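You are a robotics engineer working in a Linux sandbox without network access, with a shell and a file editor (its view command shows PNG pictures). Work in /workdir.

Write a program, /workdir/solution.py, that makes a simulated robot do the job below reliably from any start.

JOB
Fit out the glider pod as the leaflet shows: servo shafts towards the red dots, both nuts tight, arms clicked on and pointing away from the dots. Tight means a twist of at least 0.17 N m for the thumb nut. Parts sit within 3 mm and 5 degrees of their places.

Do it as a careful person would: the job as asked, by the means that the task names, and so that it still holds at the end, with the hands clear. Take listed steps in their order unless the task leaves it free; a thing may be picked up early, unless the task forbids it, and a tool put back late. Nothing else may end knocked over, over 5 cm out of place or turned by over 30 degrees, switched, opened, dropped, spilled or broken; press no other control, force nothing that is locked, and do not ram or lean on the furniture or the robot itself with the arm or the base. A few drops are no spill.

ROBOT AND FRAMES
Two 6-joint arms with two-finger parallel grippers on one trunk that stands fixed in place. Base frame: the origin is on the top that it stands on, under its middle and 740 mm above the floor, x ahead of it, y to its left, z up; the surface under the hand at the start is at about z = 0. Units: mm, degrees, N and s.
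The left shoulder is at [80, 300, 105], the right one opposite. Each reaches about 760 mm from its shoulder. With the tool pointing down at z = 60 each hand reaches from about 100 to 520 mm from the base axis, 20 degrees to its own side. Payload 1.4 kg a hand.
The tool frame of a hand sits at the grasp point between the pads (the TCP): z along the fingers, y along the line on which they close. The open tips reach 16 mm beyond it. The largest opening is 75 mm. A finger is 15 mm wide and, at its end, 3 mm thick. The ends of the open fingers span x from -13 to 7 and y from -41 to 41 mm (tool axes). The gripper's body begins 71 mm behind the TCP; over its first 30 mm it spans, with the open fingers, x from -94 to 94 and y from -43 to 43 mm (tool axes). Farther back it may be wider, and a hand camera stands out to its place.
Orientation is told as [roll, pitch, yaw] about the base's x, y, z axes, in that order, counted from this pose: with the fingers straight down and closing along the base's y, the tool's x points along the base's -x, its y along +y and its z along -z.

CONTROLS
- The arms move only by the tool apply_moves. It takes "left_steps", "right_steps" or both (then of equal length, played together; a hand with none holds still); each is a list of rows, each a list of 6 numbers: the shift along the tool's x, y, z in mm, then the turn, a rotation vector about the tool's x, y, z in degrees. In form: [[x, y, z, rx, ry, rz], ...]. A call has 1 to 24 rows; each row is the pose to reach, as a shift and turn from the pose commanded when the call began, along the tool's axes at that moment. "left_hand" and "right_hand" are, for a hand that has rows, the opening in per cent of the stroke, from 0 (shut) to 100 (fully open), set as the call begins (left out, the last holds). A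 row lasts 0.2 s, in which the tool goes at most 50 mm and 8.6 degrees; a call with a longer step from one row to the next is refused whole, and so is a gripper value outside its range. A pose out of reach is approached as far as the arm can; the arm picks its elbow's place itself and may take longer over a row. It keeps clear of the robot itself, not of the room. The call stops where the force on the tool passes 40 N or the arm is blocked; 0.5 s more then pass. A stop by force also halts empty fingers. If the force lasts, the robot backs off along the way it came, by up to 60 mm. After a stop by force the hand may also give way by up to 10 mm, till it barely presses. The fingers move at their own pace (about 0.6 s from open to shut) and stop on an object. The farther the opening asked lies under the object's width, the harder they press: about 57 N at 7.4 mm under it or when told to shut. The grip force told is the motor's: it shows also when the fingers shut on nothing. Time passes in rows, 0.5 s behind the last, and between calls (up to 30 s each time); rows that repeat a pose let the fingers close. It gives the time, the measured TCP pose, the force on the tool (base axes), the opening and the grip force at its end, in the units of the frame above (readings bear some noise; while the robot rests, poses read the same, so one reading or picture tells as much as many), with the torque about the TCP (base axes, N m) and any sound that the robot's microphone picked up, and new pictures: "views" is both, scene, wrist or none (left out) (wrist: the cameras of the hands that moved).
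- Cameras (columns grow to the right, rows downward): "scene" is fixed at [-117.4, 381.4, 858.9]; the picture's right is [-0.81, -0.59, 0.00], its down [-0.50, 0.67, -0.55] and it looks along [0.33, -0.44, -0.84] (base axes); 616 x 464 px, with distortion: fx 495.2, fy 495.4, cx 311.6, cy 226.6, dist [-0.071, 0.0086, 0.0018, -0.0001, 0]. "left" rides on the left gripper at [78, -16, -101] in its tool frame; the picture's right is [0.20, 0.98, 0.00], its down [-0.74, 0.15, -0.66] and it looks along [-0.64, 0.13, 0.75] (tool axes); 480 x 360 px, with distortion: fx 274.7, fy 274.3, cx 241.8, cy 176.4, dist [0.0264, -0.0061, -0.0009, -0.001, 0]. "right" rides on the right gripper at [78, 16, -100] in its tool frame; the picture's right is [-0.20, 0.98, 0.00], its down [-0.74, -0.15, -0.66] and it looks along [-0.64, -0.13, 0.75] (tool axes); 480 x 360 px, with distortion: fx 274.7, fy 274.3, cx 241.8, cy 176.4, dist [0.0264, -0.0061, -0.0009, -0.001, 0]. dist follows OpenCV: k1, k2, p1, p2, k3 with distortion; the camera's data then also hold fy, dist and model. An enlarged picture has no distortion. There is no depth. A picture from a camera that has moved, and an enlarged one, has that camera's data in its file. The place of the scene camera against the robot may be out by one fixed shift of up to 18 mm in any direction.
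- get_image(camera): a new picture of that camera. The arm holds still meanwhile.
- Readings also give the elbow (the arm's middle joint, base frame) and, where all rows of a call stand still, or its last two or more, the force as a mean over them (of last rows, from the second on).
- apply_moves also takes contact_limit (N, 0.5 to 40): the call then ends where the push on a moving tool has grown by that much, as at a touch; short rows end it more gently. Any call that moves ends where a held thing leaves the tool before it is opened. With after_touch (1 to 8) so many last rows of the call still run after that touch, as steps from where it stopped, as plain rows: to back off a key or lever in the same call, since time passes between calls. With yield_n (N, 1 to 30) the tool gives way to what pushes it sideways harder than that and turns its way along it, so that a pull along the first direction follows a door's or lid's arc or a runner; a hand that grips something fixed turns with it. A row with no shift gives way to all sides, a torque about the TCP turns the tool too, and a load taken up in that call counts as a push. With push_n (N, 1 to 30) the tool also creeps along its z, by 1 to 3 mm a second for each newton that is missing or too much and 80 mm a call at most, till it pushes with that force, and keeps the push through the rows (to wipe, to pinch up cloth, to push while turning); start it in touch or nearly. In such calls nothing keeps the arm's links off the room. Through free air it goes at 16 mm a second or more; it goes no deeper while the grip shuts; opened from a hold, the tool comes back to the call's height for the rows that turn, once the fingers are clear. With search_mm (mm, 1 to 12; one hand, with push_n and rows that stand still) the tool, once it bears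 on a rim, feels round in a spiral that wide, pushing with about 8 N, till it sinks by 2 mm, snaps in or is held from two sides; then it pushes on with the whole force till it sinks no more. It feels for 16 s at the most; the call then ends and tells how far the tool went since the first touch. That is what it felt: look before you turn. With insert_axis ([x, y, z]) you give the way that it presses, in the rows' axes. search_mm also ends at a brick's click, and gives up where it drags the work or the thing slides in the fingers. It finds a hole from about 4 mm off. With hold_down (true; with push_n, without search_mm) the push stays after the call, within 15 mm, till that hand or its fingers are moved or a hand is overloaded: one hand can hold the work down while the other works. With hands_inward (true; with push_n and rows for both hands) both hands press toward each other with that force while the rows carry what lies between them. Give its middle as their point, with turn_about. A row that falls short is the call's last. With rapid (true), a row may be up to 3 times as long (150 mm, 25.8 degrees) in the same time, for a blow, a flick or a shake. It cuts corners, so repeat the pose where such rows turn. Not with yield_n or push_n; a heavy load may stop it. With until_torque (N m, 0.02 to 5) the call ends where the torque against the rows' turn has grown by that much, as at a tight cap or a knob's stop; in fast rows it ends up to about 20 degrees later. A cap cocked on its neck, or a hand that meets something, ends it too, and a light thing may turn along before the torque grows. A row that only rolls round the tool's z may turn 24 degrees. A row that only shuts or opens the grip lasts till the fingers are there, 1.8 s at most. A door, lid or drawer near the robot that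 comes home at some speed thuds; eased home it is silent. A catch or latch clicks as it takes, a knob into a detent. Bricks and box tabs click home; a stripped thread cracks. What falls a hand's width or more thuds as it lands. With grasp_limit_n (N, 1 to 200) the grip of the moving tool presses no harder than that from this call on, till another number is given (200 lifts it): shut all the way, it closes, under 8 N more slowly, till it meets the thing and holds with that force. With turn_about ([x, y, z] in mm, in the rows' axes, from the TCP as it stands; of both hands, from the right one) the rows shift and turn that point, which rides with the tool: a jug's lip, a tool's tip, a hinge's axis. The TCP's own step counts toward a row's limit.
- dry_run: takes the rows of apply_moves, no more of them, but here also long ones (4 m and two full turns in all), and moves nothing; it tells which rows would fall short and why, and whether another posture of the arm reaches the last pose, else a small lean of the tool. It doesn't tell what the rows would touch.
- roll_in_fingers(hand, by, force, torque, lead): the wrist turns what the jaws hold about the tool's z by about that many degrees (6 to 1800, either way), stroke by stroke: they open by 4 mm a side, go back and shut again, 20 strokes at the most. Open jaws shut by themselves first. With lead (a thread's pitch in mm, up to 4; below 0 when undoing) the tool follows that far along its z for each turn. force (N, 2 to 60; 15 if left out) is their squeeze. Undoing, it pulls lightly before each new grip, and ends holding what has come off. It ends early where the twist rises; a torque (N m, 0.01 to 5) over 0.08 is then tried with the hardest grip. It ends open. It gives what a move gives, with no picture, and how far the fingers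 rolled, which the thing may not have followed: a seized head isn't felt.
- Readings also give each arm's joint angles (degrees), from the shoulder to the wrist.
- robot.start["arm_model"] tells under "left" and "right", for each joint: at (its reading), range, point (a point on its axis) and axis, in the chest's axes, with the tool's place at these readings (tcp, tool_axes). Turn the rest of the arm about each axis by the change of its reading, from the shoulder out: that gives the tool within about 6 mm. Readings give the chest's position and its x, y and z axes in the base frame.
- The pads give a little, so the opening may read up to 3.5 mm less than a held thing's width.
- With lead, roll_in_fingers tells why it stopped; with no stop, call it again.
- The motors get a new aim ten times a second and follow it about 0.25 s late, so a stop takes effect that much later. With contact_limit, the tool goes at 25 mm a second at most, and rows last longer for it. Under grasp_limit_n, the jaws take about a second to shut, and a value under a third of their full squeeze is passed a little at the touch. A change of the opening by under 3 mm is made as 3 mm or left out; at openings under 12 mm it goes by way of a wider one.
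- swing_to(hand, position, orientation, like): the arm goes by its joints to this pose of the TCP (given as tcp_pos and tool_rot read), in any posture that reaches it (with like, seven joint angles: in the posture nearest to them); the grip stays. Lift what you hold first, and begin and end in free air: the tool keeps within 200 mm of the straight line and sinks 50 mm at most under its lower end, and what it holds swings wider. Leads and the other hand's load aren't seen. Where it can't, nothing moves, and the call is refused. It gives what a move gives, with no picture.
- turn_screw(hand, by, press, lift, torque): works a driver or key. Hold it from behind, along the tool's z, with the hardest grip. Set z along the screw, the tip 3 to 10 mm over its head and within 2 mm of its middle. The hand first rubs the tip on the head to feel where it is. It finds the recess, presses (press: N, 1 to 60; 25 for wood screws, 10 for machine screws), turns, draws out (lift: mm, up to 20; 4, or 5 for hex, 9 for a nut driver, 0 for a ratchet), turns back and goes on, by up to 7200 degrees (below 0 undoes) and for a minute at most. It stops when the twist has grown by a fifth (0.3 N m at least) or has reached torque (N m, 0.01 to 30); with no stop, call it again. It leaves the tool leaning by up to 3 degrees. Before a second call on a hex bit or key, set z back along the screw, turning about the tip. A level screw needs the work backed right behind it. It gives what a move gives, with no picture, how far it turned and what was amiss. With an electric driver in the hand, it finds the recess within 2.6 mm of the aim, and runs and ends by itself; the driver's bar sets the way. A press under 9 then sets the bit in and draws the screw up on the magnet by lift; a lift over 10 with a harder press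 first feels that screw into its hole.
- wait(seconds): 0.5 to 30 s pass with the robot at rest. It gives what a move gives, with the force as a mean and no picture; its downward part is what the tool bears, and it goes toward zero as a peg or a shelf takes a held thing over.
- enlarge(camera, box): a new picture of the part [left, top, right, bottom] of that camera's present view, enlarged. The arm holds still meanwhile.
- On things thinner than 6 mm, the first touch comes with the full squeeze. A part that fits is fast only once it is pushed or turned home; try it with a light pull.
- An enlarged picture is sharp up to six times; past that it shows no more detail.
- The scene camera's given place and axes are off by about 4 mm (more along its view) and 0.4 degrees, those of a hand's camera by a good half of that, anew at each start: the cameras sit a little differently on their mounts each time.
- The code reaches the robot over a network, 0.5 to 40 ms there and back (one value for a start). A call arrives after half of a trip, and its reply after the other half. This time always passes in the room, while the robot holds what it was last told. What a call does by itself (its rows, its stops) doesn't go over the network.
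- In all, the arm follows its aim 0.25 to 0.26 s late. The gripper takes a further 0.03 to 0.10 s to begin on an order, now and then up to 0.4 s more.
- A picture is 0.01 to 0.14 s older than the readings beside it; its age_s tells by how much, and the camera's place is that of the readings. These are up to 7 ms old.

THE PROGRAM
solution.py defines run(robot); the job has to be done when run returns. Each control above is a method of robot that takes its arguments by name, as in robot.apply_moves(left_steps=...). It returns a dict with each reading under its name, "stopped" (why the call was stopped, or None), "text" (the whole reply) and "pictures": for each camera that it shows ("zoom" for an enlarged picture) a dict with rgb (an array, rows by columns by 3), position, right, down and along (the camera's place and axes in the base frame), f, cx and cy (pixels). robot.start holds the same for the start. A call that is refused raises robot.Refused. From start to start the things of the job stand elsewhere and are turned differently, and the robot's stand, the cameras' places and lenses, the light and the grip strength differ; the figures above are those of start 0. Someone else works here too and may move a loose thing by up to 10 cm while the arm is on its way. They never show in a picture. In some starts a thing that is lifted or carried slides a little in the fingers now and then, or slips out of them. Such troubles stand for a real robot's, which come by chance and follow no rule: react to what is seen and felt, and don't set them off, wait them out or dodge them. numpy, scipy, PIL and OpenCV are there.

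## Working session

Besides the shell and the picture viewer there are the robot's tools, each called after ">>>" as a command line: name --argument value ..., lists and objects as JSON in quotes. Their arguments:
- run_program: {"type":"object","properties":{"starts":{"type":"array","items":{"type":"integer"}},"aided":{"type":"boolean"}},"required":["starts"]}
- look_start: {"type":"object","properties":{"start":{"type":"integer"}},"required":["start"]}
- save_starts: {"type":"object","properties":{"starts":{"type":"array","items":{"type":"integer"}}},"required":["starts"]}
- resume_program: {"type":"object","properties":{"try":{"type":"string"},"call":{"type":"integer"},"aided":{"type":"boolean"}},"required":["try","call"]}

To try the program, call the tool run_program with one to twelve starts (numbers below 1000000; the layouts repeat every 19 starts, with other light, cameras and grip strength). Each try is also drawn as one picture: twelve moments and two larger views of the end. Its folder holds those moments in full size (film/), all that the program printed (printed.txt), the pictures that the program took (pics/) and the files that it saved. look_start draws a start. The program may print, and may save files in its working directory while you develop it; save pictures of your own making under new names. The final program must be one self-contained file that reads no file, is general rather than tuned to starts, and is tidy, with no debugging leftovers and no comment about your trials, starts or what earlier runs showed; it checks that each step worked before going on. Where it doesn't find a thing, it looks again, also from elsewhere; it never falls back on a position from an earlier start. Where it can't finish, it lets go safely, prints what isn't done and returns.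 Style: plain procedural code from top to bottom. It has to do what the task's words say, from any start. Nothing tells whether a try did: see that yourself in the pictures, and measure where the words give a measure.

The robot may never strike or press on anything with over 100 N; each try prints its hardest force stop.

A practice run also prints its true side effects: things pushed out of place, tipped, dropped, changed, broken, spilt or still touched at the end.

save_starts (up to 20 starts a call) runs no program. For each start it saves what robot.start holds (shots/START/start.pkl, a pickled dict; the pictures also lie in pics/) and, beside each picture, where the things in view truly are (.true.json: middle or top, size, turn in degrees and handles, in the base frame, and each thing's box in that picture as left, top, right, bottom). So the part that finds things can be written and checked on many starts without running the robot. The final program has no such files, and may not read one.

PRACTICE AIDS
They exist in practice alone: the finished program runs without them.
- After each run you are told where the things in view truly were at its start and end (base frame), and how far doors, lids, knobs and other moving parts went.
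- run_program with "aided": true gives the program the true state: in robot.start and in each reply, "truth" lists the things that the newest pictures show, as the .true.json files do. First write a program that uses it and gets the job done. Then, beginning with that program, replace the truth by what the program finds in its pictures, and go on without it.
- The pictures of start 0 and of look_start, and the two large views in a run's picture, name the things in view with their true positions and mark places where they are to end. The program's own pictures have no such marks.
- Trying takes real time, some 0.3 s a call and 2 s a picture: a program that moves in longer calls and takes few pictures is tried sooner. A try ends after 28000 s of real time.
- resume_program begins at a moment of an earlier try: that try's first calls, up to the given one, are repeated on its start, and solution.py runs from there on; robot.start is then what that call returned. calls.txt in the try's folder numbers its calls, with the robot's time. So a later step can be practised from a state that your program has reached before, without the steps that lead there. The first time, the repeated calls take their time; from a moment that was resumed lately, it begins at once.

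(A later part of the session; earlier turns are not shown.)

```bash
cd /workdir && sed -n 1225,1660p solution.py
```

```text
GRIPS = {
    "servo": [(0, 20, 29.5, 0), (180, 20, 29.5, 1), (90, 54, 20, 3), (270, 54, 20, 3)],
    "frame": [(0, 56, -1, 0), (180, 56, -1, 0)],
    "nut": [(turn, 24, 4.5, 0) for turn in range(0, 360, 20)],
    "arm": [(0, 11.6, 4.5, 0), (180, 11.6, 4.5, 4)],
    "battery": [(0, 29, 19, 0), (180, 29, 19, 0), (90, 52, 19, 3), (270, 52, 19, 3)],
}
# For a tumbled thing's x, y and z axes: the point between pads that close along it, and its width there.
PINCHES = {
    "servo": [((0, 0, 28), 54), ((0, 0, 22), 20), ((-7, 0, 19.5), 39)],
    "nut": [((0, 0, 9.2), 24), ((0, 0, 9.2), 24), ((0, 0, 6.5), 13)],
    "arm": [((-10.5, 0, 8), 33), ((0, 0, 5), 11.6), ((0, 0, 5), 10)],
    "battery": [((0, 0, 14.5), 52), ((0, 0, 14.5), 29), ((0, 0, 14.5), 29)],
}
COUNTS = {"servo": 3, "frame": 1, "nut": 2, "arm": 3, "battery": 1}
HEIGHTS = {"servo": 46, "frame": 4, "nut": 13, "arm": 10, "battery": 29}
DEPTHS = {"servo": 27, "frame": 17, "nut": 12.5, "arm": 4.5, "battery": 14.5}   # from the first touch to its place
SHUT, WIDEST = 3, 61   # under the one opening the fingers are empty, over the other they jam between the pod's sides
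FLAT = ("nut", "arm", "battery")   # one view can't tell their depth from their tilt: both are kept unless they have slid
TURNS = {"servo": [0], "frame": [0, 180], "nut": range(0, 360, 20), "arm": [0], "battery": [0, 180]}


def goals(pod):
    """The leaflet's steps: each part's kind and its pose on the pod."""
    steps = [("servo", shifted(0, y, DECK - 27.1)) for y in POCKETS] + [("frame", shifted(z=DECK + 2.2, rz=90))]
    steps += [("nut", shifted(0, y, DECK + 6.1)) for y in STUDS] + [("arm", shifted(10.1, y, DECK + 14.5)) for y in POCKETS]
    return [(kind, pod @ pose) for kind, pose in steps + [("battery", shifted(0, BAY, DECK - 14.3, rz=90))]]


def grips_for(kind, spare):
    """The grips on an upright thing, with the fingers opened so many mm wider than it."""
    grips = []
    for turn, width, height, cost in GRIPS[kind]:
        for lean in [0, 12, -12, 24, -24, 34] + [-37] * (kind == "nut"):
            pose = shifted(z=height + 0.08 * abs(lean), rz=turn) @ shifted(ry=-lean) @ shifted(z=15) @ DOWN
            grips.append(SimpleNamespace(pose=pose, lean=lean, width=width, opening=min(75, width + spare),
                                         over=HEIGHTS[kind] - height + 8, play=2, cost=cost + abs(lean) / 5))
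    return sorted(grips, key=lambda grip: grip.cost)


def tumbled_grips(kind, lie, spare):
    """The grips that close along a level axis of a tumbled thing, with the pads' lowest corner under it."""
    pose, grips = at_rest(kind, lie.turn), []
    top = carried(pose, np.vstack(SHAPES[kind]))[:, 2].max()
    for axis, (point, width) in zip(pose[:3, :3].T, PINCHES[kind]):
        x, y, z = carried(pose, point)
        tips, heading = max(0.8, z - 7), np.degrees(np.arctan2(axis[1], axis[0]))
        for turn in (heading - 90, heading + 90) if abs(axis[2]) < 0.1 else ():
            for lean in (0, 15, -15, 25, -25, 34, -34, 42, 50):
                tool = shifted(x, y, tips, rz=turn) @ shifted(ry=-lean) @ DOWN @ shifted(-np.clip(lean / 6, -4.4, 4.4), 0, -15)
                grips.append(SimpleNamespace(pose=inv(pose) @ tool, lean=lean, width=width, opening=min(75, width + spare),
                                             over=top - tips + 8, play=7, cost=abs(lean) / 10 + width / 20))
    return grips


def touches(thing):
    """The ways to set the shut fingers' tips on top of a thing."""
    x, y, _ = carried(thing.pose, CENTRES[thing.kind])
    top = carried(thing.pose, np.vstack(SHAPES[thing.kind]))[:, 2].max()
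    return [SimpleNamespace(pose=inv(thing.pose) @ shifted(x, y, top, rz=turn) @ shifted(ry=-lean) @ shifted(z=15) @ DOWN,
                            lean=lean, width=0, opening=4, over=15, cost=abs(lean) / 10)
            for turn in range(0, 360, 30) for lean in (0, 20, -20, -38)]


def reaches(hand, tool, lift, margin):
    return solve(hand, raised(tool, lift), margin) is not None and solve(hand, tool, margin + 1) is not None


def allowed(job, hand, tool, grip):
    """Tells whether the robot would take the open fingers down to this pose and a little past it, with its other arm out of the way."""
    if min(norm(tool[:2, 3] - place) for place in [(0, 0)] + [one.points[0, :2] for one in job.hands]) > 240:
        return True
    park_other(job, hand)
    if abs(hand.width - grip.opening) > 3 and not hand.held:
        travel(job, hand, lifted(hand, true_tool(hand)), grip.opening)
    over, near, end = lifted(hand, tool), solve(hand, raised(tool, grip.over), 0), solve(hand, shifted(-2, 0, -2) @ tool, 0)
    return all(joints is not None for joints in (over, near, end)) and passable(
        job, hand, [*np.linspace(hand.joints, over, 7)[1:], *np.linspace(over, near, 4)[1:], end])


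def unseen(job, kind, pose, eye):
    """The share of a thing beside the pod that the pod hides from the eye."""
    return behind_pod(job, carried(pose, OUTLINES[kind][:, :3]), eye).mean() if pose[2, 3] < 30 else 0


def pick_cost(job, hand, thing, pose, grip, margin=2.5, most=np.inf):
    """How awkward it is to take the thing at this pose with this grip; infinite where it can't be done, or passes the most."""
    tool, points = pose @ grip.pose, hand_points(grip.opening)
    points, rear = carried(tool, points), carried(tool, points[points[:, 2] < -20])
    low = points[points[:, 2] < 10]
    clutter = max(0, 5 - on_map(job.free_distance, low).min()) if len(low) else 0
    eye = carried(raised(tool, grip.over), CAMERA_PLACE[hand.name])
    cost = 0.5 * clutter + 0.6 * np.clip((on_map(job.wide_heights, rear) - rear[:, 2]).max(), 0, 10)
    cost += 8 * unseen(job, thing.kind, pose, eye)
    if rear[:, 2].min() < 1.5 or cost > most or not reaches(hand, tool, grip.over, margin):
        return np.inf
    room = clearance(job, points, thing)
    cost += 0.8 * max(0, 10 - room) + 2 * max(0, 4 - room)
    return grip.cost + cost if room > 1 and cost <= most and allowed(job, hand, tool, grip) else np.inf


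def fitting_pose(job, hand, thing, goal, grip, margin=2.5):
    """The goal, turned as the thing's shape allows, that this hand and grip reach best; or None."""
    if thing.kind == "nut" and grip.lean or thing.kind == "servo" and grip.width > 20:
        return None
    poses = [goal @ shifted(rz=turn) for turn in TURNS[thing.kind]]
    poses.sort(key=lambda pose: abs(wrapped(yaw_of(pose @ grip.pose @ DOWN) - bearing(hand, goal[:3, 3]))))
    tool = poses[0] @ grip.pose
    if reaches(hand, tool, max(DEPTHS[thing.kind] + 6, grip.over), margin) and clearance(job, carried(tool, BODY)) > 5:
        return poses[0]
    return None


def free_places(job, thing, middle):
    """Places on the table with room for the thing; those near a middle and with room to spare come first."""
    places = np.array([(x, y, 0) for x in range(90, 480, 15) for y in range(-420, 421, 15)], float)
    room = np.minimum(on_map(job.free_distance, places) - (27 if thing.kind in ("nut", "arm") else 37),
                      clearances(job, places + (0, 0, 10), thing) - 42)
    chosen = []
    for k in np.argsort(norm(places - middle, axis=1) - 1.5 * np.minimum(room, 25)):
        if room[k] > 0 and all(norm(places[k] - other) > 40 for other in chosen):
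            chosen.append(places[k])
    return chosen


def failures(job, hand, tool):
    """How often this hand has failed with the part when it came from this side."""
    return sum(other is hand and norm(as_step(inv(tool) @ pose)[3:]) < 11 for other, pose in job.tried)


def ranked(job, thing, pose, grips, most=np.inf):
    """The cost, hand and grip of all that can take the thing at this pose, the best first; what has failed counts less."""
    holds = [(pick_cost(job, hand, thing, pose, grip, most=most) + 3 * failures(job, hand, pose @ grip.pose), hand, grip)
             for hand in job.hands for grip in grips]
    return sorted((one for one in holds if one[0] < np.inf), key=lambda one: one[0])


def put_downs(job, thing, holds, turn, places):
    """The ways to take the thing by one of these holds and set it down at one of the places with this turn from upright."""
    resting = at_rest(thing.kind, turn)
    for place in places:
        for cost, hand, grip in holds:
            for roll in (0, 45, -45, 70, -70, 95, -95):
                pose = shifted(*place, rz=bearing(hand, place) + roll - yaw_of(resting @ grip.pose @ DOWN)) @ resting
                if pick_cost(job, hand, thing, pose, grip, 4, 2.9) < np.inf:
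                    yield SimpleNamespace(thing=thing, hand=hand, grip=grip, pose=pose, aim="stop", cost=cost + 20)


def plan_turn(job, thing, spare):
    """How to turn a tumbled thing toward upright; failing that, how to bring it where there is room, or the other hand gets it."""
    grips, after = tumbled_grips(thing.kind, thing.lie, spare), thing.lie.after
    turning = [grip for grip in grips if carried(at_rest(thing.kind, after) @ grip.pose, hand_points(75))[:, 2].min() > -1.5]
    places, passing = free_places(job, thing, thing.pose[:3, 3]), None
    spins = range(0, 360, 30) if thing.kind == "nut" and tilt_of(thing.pose) < 1 else [0]   # upside down, it is alike from all sides
    for pose in [thing.pose @ shifted(rz=spin) for spin in spins]:
        for way in put_downs(job, thing, ranked(job, thing, pose, turning, 3), after, places):
            thing.pose = pose
            return way
    holds = ranked(job, thing, thing.pose, grips)
    holds = [next(one for one in holds if one[1] is hand) for hand in job.hands if any(one[1] is hand for one in holds)]
    for way in put_downs(job, thing, holds, thing.lie.turn, places):
        if any(put_downs(job, thing, ranked(job, thing, way.pose, turning, 1.5), after, places)):
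            return way
        if not passing and len(holds) == 1 and any(hand is not way.hand for _, hand, _ in ranked(job, thing, way.pose, grips, 1.5)):
            passing = way
    return passing


def steep(thing, grip):
    """Tells whether the hand leans too far to see where an arm's hub is, and to push it on straight."""
    return thing.kind == "arm" and abs(grip.lean) > 25


def plan_carry(job, thing, goal, spare):
    """How to bring an upright thing to the goal; failing a good way, to where it can be gripped for that, or at least more easily."""
    grips, direct, passing = grips_for(thing.kind, spare), None, None
    holds = ranked(job, thing, thing.pose, grips)
    for cost, hand, grip in sorted(holds, key=lambda hold: steep(thing, hold[2])):
        pose = fitting_pose(job, hand, thing, goal, grip)
        if pose is not None:
            direct = SimpleNamespace(thing=thing, hand=hand, grip=grip, pose=pose, aim="fit", cost=cost)
            break
    if thing.kind == "frame" or direct and not steep(thing, direct.grip) and direct.cost - direct.grip.cost < holds[0][0] + 6.5:
        return direct
    plain = [grip for grip in grips if grip.lean in (0, 12)]
    fitting = [(hand, grip) for hand in job.hands for grip in plain if fitting_pose(job, hand, thing, goal, grip, 4) is not None]
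    places = free_places(job, thing, (thing.pose[:3, 3] + goal[:3, 3]) / 2 - (60, 0, 0))
    for way in put_downs(job, thing, holds[:3], (0, 0, 0), places):
        if any(pick_cost(job, hand, thing, way.pose, grip, 7, 3) < 3.5 for hand, grip in fitting):
            return way
        if not passing and holds[0][0] > 3 and any(pick_cost(job, way.hand, thing, way.pose, grip, 7, 1) < 2 for grip in plain):
            passing = way
    return direct or passing


def plan_drag(job, thing):
    """How to draw a thing that the fingers can't get round over the table, into the open."""
    centre, corners = carried(thing.pose, CENTRES[thing.kind]) * (1, 1, 0), carried(thing.pose, np.vstack(SHAPES[thing.kind]))
    holds, least = ranked(job, thing, thing.pose, touches(thing)), min(3, clearance(job, corners, thing) - 1)
    for place in free_places(job, thing, centre):
        shifts = np.linspace(0, place - centre, 8)[1:]
        open_way = clearance(job, np.vstack([corners + shift for shift in shifts]), thing) > least
        if 25 < norm(place - centre) < 130 and open_way and not on_map(job.heights, centre + shifts[3:]).any():
            for cost, hand, grip in holds[:6]:
                if all(pick_cost(job, hand, thing, shifted(*shift) @ thing.pose, grip) < np.inf for shift in shifts[::3]):
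                    return SimpleNamespace(thing=thing, hand=hand, grip=grip, pose=shifted(*place - centre) @ thing.pose,
                                           aim="drag", cost=cost + 60)
    return None


def plan(job, thing, goal):
    """How to go on with the thing: hand, grip, the pose to bring it to, and whether that is to fit, stop or drag it there."""
    for spare, cost in ((19, 0), (9, 10)):
        way = plan_turn(job, thing, spare) if thing.lie and thing.lie.after else plan_carry(job, thing, goal, spare)
        if way:
            way.cost += cost
            return way
    on_table = thing.lie or thing.kind in LIES and thing.pose[2, 3] < 6
    return plan_drag(job, thing) if on_table and thing.state == "loose" else None


# ---------------------------------------------------------------- picking up and putting down

def middle_of(thing):
    return carried(thing.pose, (0, 0, 0.7 * HEIGHTS[thing.kind]))


def find_tumbled(view, thing):
    """Corrects a tumbled thing's pose across the line of sight. Tells whether it is where it was thought to be."""
    if not shows(view, middle_of(thing)):
        return True
    one = aligned(ballots_for([view], thing.kind)[0], thing.kind, thing.pose)
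    if one.share < 0.4 or norm(one.pose[:3, 3] - thing.pose[:3, 3]) > 8:
        return False
    thing.pose = one.pose
    return True


def find_again(job, hand, thing):
    """Looks closely at a loose thing and corrects its pose. Tells whether it is, as far as shows, where it was thought to be."""
    views = look(job, hand, middle_of(thing), 75 if thing.kind == "frame" else 38)
    if thing.lie:
        return find_tumbled(views[1], thing)
    guesses, spotted = [(thing.pose, 4), (thing.pose, 8)], spot_anywhere(job, views[0], thing.kind)
    for one in spotted:
        turn = yaw_of(inv(one.pose) @ thing.pose)
        if apart(one.pose, thing.pose) < 15 and (thing.kind == "nut" or abs(turn) < 15):
            guesses.append((levelled(one.pose) @ shifted(rz=turn if thing.kind == "nut" else 0), 2))
    if thing.kind in RESTS:   # its neighbours on the holder show better from here than from afar
        note(job, views[0], thing.kind, [one for one in spotted if 30 < apart(one.pose, thing.pose) < 120], 0)
    fits = [fit(views, OUTLINES[thing.kind], guess, (5, 5, 4, 0.05, 0.05, 8), reach, solids_at(thing.kind, guess))
            for guess, reach in guesses]
    best = max(fits, key=lambda one: one.hits)
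    if best.share > KNOWN[thing.kind] and best.hits > 0.5 * len(OUTLINES[thing.kind]):
        thing.pose, thing.state, thing.score = settled(job, views[1], thing.kind, best.pose), "loose", np.inf
        return True
    if thing.state == "loose" and unseen(job, thing.kind, thing.pose, views[0].camera[:3, 3]) > 0.3:
        return True
    forget(job, thing)
    return False


def find_held(hand, views):
    """Corrects how the held thing sits in the fingers, down which it may have slid. Tells whether it is there."""
    thing = hand.held
    views = [SimpleNamespace(**{**vars(view), "hidden": None}) for view in views]
    pivot = inv(thing.in_hand) @ shifted(z=10)
    tries = [(0, (3, 0.6, 3, 0.7, 4, 0.7), 2.5, 4)]
    if thing.kind in FLAT:
        tries = [(0, (1, 1, 0.02, 0.1, 0.05, 4), 2.5, 1.2), (0, (3, 1, 3, 0.3, 4, 4), 3, 4)]
    best, needed, outlines = None, KNOWN[thing.kind] - 0.16, [OUTLINES[thing.kind]]
    if thing.kind == "nut":   # the yellow pod behind it leaves its rim no telling colour
        needed, outlines = 0.3, outlines + [nut_outline(ANY)]
    for sunk, spread, reach, shift in tries + [(sunk, (4, 1, 4, 1, 8, 4), 6, 20) for sunk in (0, 6)]:
        guess = raised(thing.pose, -sunk)
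        fits = [fit(views, outline, guess, spread, reach, solids_at(thing.kind, guess), pivot) for outline in outlines]
        one = max(fits, key=lambda fitted: fitted.share)
        moved = one.pose[:3, 3] - thing.pose[:3, 3]
        if one.share > needed and norm(moved) < shift and moved[2] < 4:
            best, needed = one.pose, one.share + 0.2
    if best is not None:
        thing.pose, thing.in_hand = best, inv(true_tool(hand)) @ best
    return best is not None


def holding(hand, grip):
    return grip.width - 5 < hand.width < grip.width + 3


def hover(job, hand, tool, grip):
    """Takes the other arm out of the way and this open hand high over a pose. Tells whether it got there."""
    park_other(job, hand)
    calibrate(hand)
    return travel(job, hand, lifted(hand, tool), grip.opening)


def come_near(job, hand, tool, grip):
    """Takes the fingers to just above what they are to grip at this pose. Tells whether they got there."""
    over = solve(hand, raised(tool, grip.over), 1)
    if over is None or not follow(job, hand, between(hand, hand.joints, over), pace=15):
        return False
    return true_tool(hand)[2, 3] < tool[2, 3] + grip.over + 9


def grasp(job, hand, tool, grip):
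    """Lowers the fingers to this pose and shuts them, anew if they end too high or too low. Tells whether they hold."""
    glide(job, hand, raised(tool, 5), 8)
    for _ in range(4):
        glide(job, hand, tool, 3)
        if norm(true_tool(hand)[:3, 3] - tool[:3, 3]) > grip.play + 3:
            break
        stand(job, hand, 1, 0)
        found = holding(hand, grip)
        if found and abs(true_tool(hand)[2, 3] - tool[2, 3]) < grip.play:
            return True
        stand(job, hand, 1, grip.opening)
        if not found:
            break
    rise(job, hand, grip.over + 6)
    return False


def approach(job, way):
    """Brings the fingers close over the thing, by sight. Tells whether it is there."""
    thing, hand, grip = way.thing, way.hand, way.grip
    if not hover(job, hand, thing.pose @ grip.pose, grip):
        return False
    _, down, depth = carried(inv(true_tool(hand) @ hand.mount), middle_of(thing))
    if abs(down) < 0.52 * depth and not thing.lie and not find_again(job, hand, thing):
        return False
    for _ in range(3):
        if not come_near(job, hand, thing.pose @ grip.pose, grip) or not find_again(job, hand, thing):
            return False
        if apart(true_tool(hand), thing.pose @ grip.pose) < 3:
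            return True
    return False


def drag(job, way):
    """Presses lightly on the thing and draws it over the table."""
    thing, hand = way.thing, way.hand
    if approach(job, way):
        strike_off(job, thing)
        glide(job, hand, thing.pose @ way.grip.pose, 3)
        push(job, hand, 4)
        tool, thing.pose = true_tool(hand), way.pose
        end = shifted(*(way.pose @ way.grip.pose - tool)[:2, 3]) @ tool
        glide(job, hand, end, 6, push_n=4, insert_axis=(-tool[2, :3]).tolist())
        ease_off(job, hand)
        rise(job, hand, way.grip.over)


def lift_off(job, hand, tool, grip):
    """Lifts the held thing over this pose, or lets go where it is fast to something. Tells whether it came along."""
    gripped_at = true_tool(hand)[2, 3]
    for _ in range(3):
        glide(job, hand, raised(tool, grip.over + 2), 6)
        if true_tool(hand)[2, 3] > gripped_at + grip.over / 2:
            return holding(hand, grip)
        if stand(job, hand, 2)[hand.name + "_ft_force"][2] < -12:
            break
    rise(job, hand, -grip.over)
    let_go(job, hand, grip)
    return False


def pick(job, way):
    """Takes the thing and lifts it a little. Tells whether the hand holds it."""
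    thing, hand, grip = way.thing, way.hand, way.grip
    if not approach(job, way):
        return False
    way.origin, tool = thing.pose, thing.pose @ grip.pose
    if not grasp(job, hand, tool, grip):
        return False
    strike_off(job, thing)
    thing.state, thing.in_hand, hand.held = "held", inv(true_tool(hand)) @ thing.pose, thing
    thing.in_hand[1, 3] = inv(grip.pose)[1, 3]   # the fingers have centred it
    if thing.lie and not thing.lie.after:
        thing.lie = None
    return lift_off(job, hand, tool, grip) and (bool(thing.lie) or find_held(hand, look(job, hand, middle_of(thing), 45)))


def let_go(job, hand, grip):
    """Opens the fingers and takes them up off the thing."""
    if hand.held:
        hand.held.state, hand.held = "loose", None
    stand(job, hand, 1, min(grip.width + 12, WIDEST))
    above = raised(true_tool(hand), grip.over + 8)
    for _ in range(3):
        glide(job, hand, above, 6)
        if true_tool(hand)[2, 3] > above[2, 3] - 6:
            break


def swing_down(job, hand):
    """Lets a servo arm that stands on its tip swing between lightly shut fingers, till its hub is on the table."""
    pose, path = hand.held.pose, [true_tool(hand)]
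    hub, tip = carried(pose, [(0, 0, 5), (-27, 0, 8)])
    for angle in range(12, 73, 12):   # the hand leans less as it sinks
        shift = carried(turned_about(tip, angle * pose[:3, 1]), hub) - hub - (0, 0, 3)
        path.append(shifted(*shift) @ turned_about(hub, -0.4 * angle * pose[:3, 1]) @ path[0])
    stand(job, hand, 3, 0, grasp_limit_n=3)
    trace(job, hand, path, 3)
    stand(job, hand, 1, hand.width + 8, grasp_limit_n=200)


def put_down(job, way, pose):
    """Sets the held thing down at this pose, unless the hand lands on something first. Tells whether it is upright there."""
    thing, hand = way.thing, way.hand
    if not travel(job, hand, solve(hand, raised(pose @ way.grip.pose, way.grip.over), 0.5)) or hand.width < SHUT:
        return False
    if not thing.lie:
        find_held(hand, look(job, hand, middle_of(thing), 45))
    tool = pose @ inv(thing.in_hand)
    if not glide(job, hand, raised(tool, 5), 6) and hand.width < SHUT:
        return False
    glide(job, hand, raised(tool, -4), 2)
    if true_tool(hand)[2, 3] > tool[2, 3] + 6 and pose is not way.origin:
        set_heights(job, np.maximum(job.heights, 5.0 * footprint(pose, np.full(3, 10))))   # this place isn't chosen again
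        rise(job, hand, way.grip.over)
        return False
    if thing.kind == "arm" and pose[2, 0] > 0.9:
        swing_down(job, hand)
    let_go(job, hand, way.grip)
    if thing.lie:
        return False
    thing.pose = levelled(thing.pose)
    return find_again(job, hand, thing)


# ---------------------------------------------------------------- fitting the parts

PITCH, TIGHT = 0.8, 0.3   # of the thumb nuts, in mm and N m
# How far over its place a part stands when the fingers have brought it in, how far at most, and the push that gets it there.
ENTERED = {"servo": (1.8, 6, 10), "frame": (1.8, 5, 10), "nut": (6.5, 7.5, 6), "arm": (2.2, 2.2, 8), "battery": (1.5, 5, 10)}
```

```bash
cd /workdir && sed -n 1660,1921p solution.py; cat dev.sh; ls src
```

```text
def line_up(job, hand, pose):
    """Brings the held thing down to a pose close over the pod, by sight of both. Tells whether it could see them."""
    located, thing = False, hand.held
    stops = [shifted(z=height) for height in (8, 4, 2, 0, 0, 0)]
    if thing.kind == "frame":   # it hides the pod, which is therefore looked at from beside
        stops.insert(0, shifted(-55, 0, 10))
    for stop in stops:
        glide(job, hand, stop @ pose @ inv(thing.in_hand), 8)
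        views = look(job, hand, middle_of(thing), 45)
        if not find_held(hand, views):
            return False
        located |= relocate(job, views)
        miss = as_step(inv(pose) @ thing.pose)
        if stop[2, 3] < 4 and norm(miss[:2]) < 0.6 and abs(miss[3:]).max() < 0.6:
            break
    return located


def height_over(way):
    return way.thing.pose[2, 3] - way.pose[2, 3]


def snapped(job):
    """Tells whether a servo arm was heard to snap on, and not to pop off after that."""
    sounds = " ".join(job.heard)
    return max(sounds.rfind("snap"), sounds.rfind("click")) > sounds.rfind("pop")


def enter(job, way):
    """Lowers the part into its place, feeling for it where it keeps landing on a rim. Tells whether it went in."""
    hand, kind = way.hand, way.thing.kind
    snug, slack, force = ENTERED[kind]
    for attempt in range(5):
        if not holding(hand, way.grip) or not line_up(job, hand, raised(way.pose, DEPTHS[kind] + 2)):
            return False
        job.heard = []
        rise(job, hand, snug - 5.5 - height_over(way), 2.5)
        if height_over(way) > snug:
            push(job, hand, force)
        if height_over(way) > slack and attempt:
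            push(job, hand, force, search_mm=4)
        ease_off(job, hand)
        sunk = height_over(way) < slack + attempt * (kind == "arm")   # how high an arm sits in the fingers shows poorly
        if snapped(job) and kind == "arm" or sunk and apart(way.thing.pose, way.pose) < 4:
            return holding(hand, way.grip)
        rise(job, hand, DEPTHS[kind] + 12 - height_over(way), 4)
    return False


def click_on(job, way):
    """Pushes the arm down its shaft till it snaps. Tells whether it did; if not, it is lifted off again."""
    hand = way.hand
    for force, options in ((14, {}), (20, {}), (8, {"search_mm": 3}), (23, {})):
        if not snapped(job) and holding(hand, way.grip):
            push(job, hand, force, **options)
    ease_off(job, hand)
    if snapped(job):
        return True
    lift_off(job, hand, true_tool(hand), way.grip)
    return False


def roll_range(hand, tool):
    """How far the tool can roll from this pose, backward and forward."""
    limits = []
    for step in (-5, 5):
        angle = 0
        while abs(angle) < 80 and solve(hand, tool @ shifted(rz=angle + step), 3) is not None:
            angle += step
        limits.append(angle)
    return limits


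def roll_of(hand, tool):
    return yaw_of(inv(tool) @ true_tool(hand))


def roll_to(job, hand, tool, angle, **options):
    """Rolls about the axis of this pose to an angle from it. Tells whether it got there."""
    start = roll_of(hand, tool)
    angles = np.linspace(start, angle, int(abs(angle - start) / 7) + 2)[1:]
    path = [solve(hand, tool @ shifted(rz=one), 0) for one in angles]
    return follow(job, hand, [joints for joints in path if joints is not None], **options)


def twist(job, hand, turn):
    """Rolls the tool by a few degrees. Gives the torque against it."""
    return act(job, hand, [(0, 0, 0, 0, 0, turn)] * 4)[hand.name + "_moment"][2]


def screw_down(job, way):
    """Turns the nut that the hand holds on its stud, stroke by stroke. Tells whether it got tight."""
    hand, height = way.hand, height_over(way)
    back, forth = roll_range(hand, raised(way.pose, height / 2) @ way.grip.pose)
    hand.held, way.thing.state, idle = None, "loose", []
    for _ in range(3600 // (forth - back) + 2):
        tool = raised(way.pose, height) @ way.grip.pose
        start = roll_of(hand, tool)
        free = roll_to(job, hand, raised(tool, -1), forth, until_torque=0.15)
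        if free:
            idle.append(twist(job, hand, 1))
        while not free and roll_of(hand, tool) < forth and holding(hand, way.grip):
            if twist(job, hand, 3) > np.median(idle or [0.1]) + TIGHT:
                return True
        height = max(0, height - PITCH * (roll_of(hand, tool) - start) / 360)
        stand(job, hand, 1, way.grip.width + 10)
        roll_to(job, hand, tool, back)
        glide(job, hand, tool @ shifted(rz=back))
        stand(job, hand, 1, 0)
        if not holding(hand, way.grip):
            break
    return False


def in_place(job, hand, thing, goal):
    """Looks how a part lies on the pod, if need be from several sides. Tells whether that is as it should."""
    play, tilt = 1.5 if thing.kind == "battery" else 0.1, 0.1 if thing.kind in FLAT else 2
    tool = true_tool(hand)
    for turn in (0, 25, -25):
        if turn and not travel(job, hand, lifted(hand, tool @ shifted(rz=turn))):
            continue
        thing.pose = goal
        views = look(job, hand, carried(goal, (0, 0, HEIGHTS[thing.kind])), 45)
        relocate(job, views)
        fits = [fit(views, OUTLINES[thing.kind], goal, (play, play, 3, tilt, tilt, 3), reach, solids_of(job.things)) for reach in (3, 1.5)]
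        one = max(fits, key=lambda fitted: fitted.hits)
        thing.pose, miss = one.pose, as_step(inv(goal) @ one.pose)
        if one.share > KNOWN[thing.kind] - 0.05 and norm(miss[:2]) < 2.8 and abs(miss[2]) < 2.2 and abs(miss[3:]).max() < 4:
            return True
    return False


def tighten_again(job, way):
    """Takes hold of a nut on its stud anew and turns it on, twice if need be. Tells whether it is tight and in its place."""
    thing, hand, tool = way.thing, way.hand, way.pose @ way.grip.pose
    for _ in range(2):
        if hover(job, hand, tool, way.grip) and come_near(job, hand, raised(tool, 5), way.grip):
            relocate(job, look(job, hand, middle_of(thing), 45))
            thing.pose = raised(way.pose, np.clip(height_over(way), 0, 6))
            if grasp(job, hand, thing.pose @ way.grip.pose, way.grip):
                tight = screw_down(job, way)
                let_go(job, hand, way.grip)
                if in_place(job, hand, thing, way.pose) and tight:
                    return True
    return False


def install(job, way):
    """Takes the held part to the pod and makes it fast. Tells whether it is in its place."""
    thing, hand = way.thing, way.hand
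    over = lifted(hand, raised(way.pose, DEPTHS[thing.kind] + 14) @ inv(thing.in_hand), 0)
    if not travel(job, hand, over) or not enter(job, way) or thing.kind == "arm" and not click_on(job, way):
        return False
    tight = thing.kind != "nut" or screw_down(job, way)
    let_go(job, hand, way.grip)
    return in_place(job, hand, thing, way.pose) and tight or thing.kind == "nut" and tighten_again(job, way)


# ---------------------------------------------------------------- the job

def choose(job, kind, goal):
    """The best way to bring a loose part of this kind to the goal; where there is none, it looks around anew."""
    for turned in (6, -10, 14, None):
        loose = [thing for thing in job.things if thing.kind == kind and thing.state == "loose"]
        doubtful = [thing for thing in job.things if thing.kind == kind and thing.state == "doubtful"]
        for things in ([thing for thing in loose if apart(thing.pose, goal) < 20], loose, doubtful):
            ways = [way for way in (plan(job, thing, goal) for thing in things) if way]
            if ways:
                return min(ways, key=lambda way: way.cost)
        if turned is not None:
            for hand in job.hands:
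                views = survey(job, hand, turned)
                map_table(job, views)
                search(job, hand, kind, views)
                if turned != 6:
                    notice(job, views, [kind], SURE[kind] - KNOWN[kind] + 0.04)
    raise Unfinished("no %s is to be found within reach" % kind)


def empty_hand(job, way):
    """Sets down what is still in the fingers, or forgets what has left them."""
    thing, hand = way.thing, way.hand
    if hand.held and hand.width > SHUT:
        ease_off(job, hand)
        if thing.kind == "arm" and not thing.lie:   # it is safer on the table than on its holder's thin peg
            spares = put_downs(job, thing, [(0, hand, way.grip)], (0, 0, 0), free_places(job, thing, thing.pose[:3, 3]))
            way.origin = next((spare.pose for spare in spares), way.origin)
    for _ in range(2):
        if hand.held and hand.width > SHUT:
            put_down(job, way, way.origin)
    if hand.held and hand.width > SHUT:
        raise Unfinished("the %s can't be set down" % thing.kind)
    if hand.held:
        forget(job, thing)
        hand.held = None


def fit_part(job, kind, goal):
    """Brings one part to its place, by stops on the table where it needs another grip. Gives the way that did it."""
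    job.tried = []
    for _ in range(16):
        way = job.way = choose(job, kind, goal)
        attempt = way.hand, way.thing.pose @ way.grip.pose
        if way.aim == "drag":
            drag(job, way)
        elif not pick(job, way):
            job.tried.append(attempt)
        elif way.aim == "fit":
            if install(job, way):
                way.thing.state = "fitted"
                return way
            job.tried.append(attempt)
        elif put_down(job, way, way.pose):
            continue
        empty_hand(job, way)
        look_around(job, way.hand, way.thing)
    raise Unfinished("the %s doesn't go into its place" % kind)


def fit_out(job):
    """Takes the leaflet's steps in their order, and looks at the end whether all that shows is still in its place."""
    ways = []
    for kind, goal in goals(job.pod.pose):
        ways.append(fit_part(job, kind, goal))
        nuts = [way for way in ways if way.thing.kind == "nut"]
        if kind == "nut" and len(nuts) == len(STUDS):   # the frame settles under the second nut, which may slacken the first
            if not tighten_again(job, nuts[0]):
                raise Unfinished("the first nut doesn't stay tight")
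            nuts[0].thing.state = "fitted"
    for way in ways[len(POCKETS):-1]:
        if not hover(job, way.hand, way.pose @ way.grip.pose, way.grip) or not in_place(job, way.hand, way.thing, way.pose):
            way.thing.state = "loose"
    if any(way.thing.state != "fitted" for way in ways):
        raise Unfinished("not all parts are seen to have stayed in their places")


def new_job(robot):
    return SimpleNamespace(
        robot=robot, hands=[new_hand(robot.start, name) for name in ("left", "right")], things=[], heard=[], tried=[], way=None,
        shown=np.zeros((len(LEVELS), *MAP_SHAPE), bool), clear=np.zeros((len(LEVELS), *MAP_SHAPE), bool),
        bright=np.zeros(MAP_SHAPE, bool), leaflet_distance=np.full(MAP_SHAPE, 500.0))


def run(robot):
    job = new_job(robot)
    try:
        take_stock(job)
        fit_out(job)
        print("The pod is fitted out.")
    except (Unfinished, robot.Refused) as trouble:
        fitted = [thing.kind for thing in job.things if thing.state == "fitted"]
        missing = ["%s (%d)" % (kind, count - fitted.count(kind)) for kind, count in COUNTS.items() if fitted.count(kind) < count]
        print("Stopped: %s. Not fitted: %s." % (trouble, ", ".join(missing)))
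    for hand in job.hands:
        try:
            if hand.held:
                empty_hand(job, job.way)
            park(job, hand)
        except (Unfinished, robot.Refused) as trouble:
            print("The %s hand stays where it is: %s." % (hand.name, trouble))
#!/bin/bash
# dev.sh [RUN CALL]: builds the logging version, optionally resuming from a checkpoint
cd /workdir
if [ -n "$1" ]; then echo "RESUME=('$1',$2)" > src/x_res.py; else echo "RESUME=None" > src/x_res.py; fi
./build.sh src/x_dev.py src/x_exp.py src/x_res.py; date
a_base.py
b_edges.py
c_vision.py
c_wshapes.py
d_motion.py
e_find.py
f_handle.py
g_fit.py
h_main.py
x_dev.py
x_drop.py
x_drop2.py
x_drop3.py
x_dry.py
x_exp.py
x_force.py
x_pos.py
x_res.py
x_sw.py
x_t1.py
```

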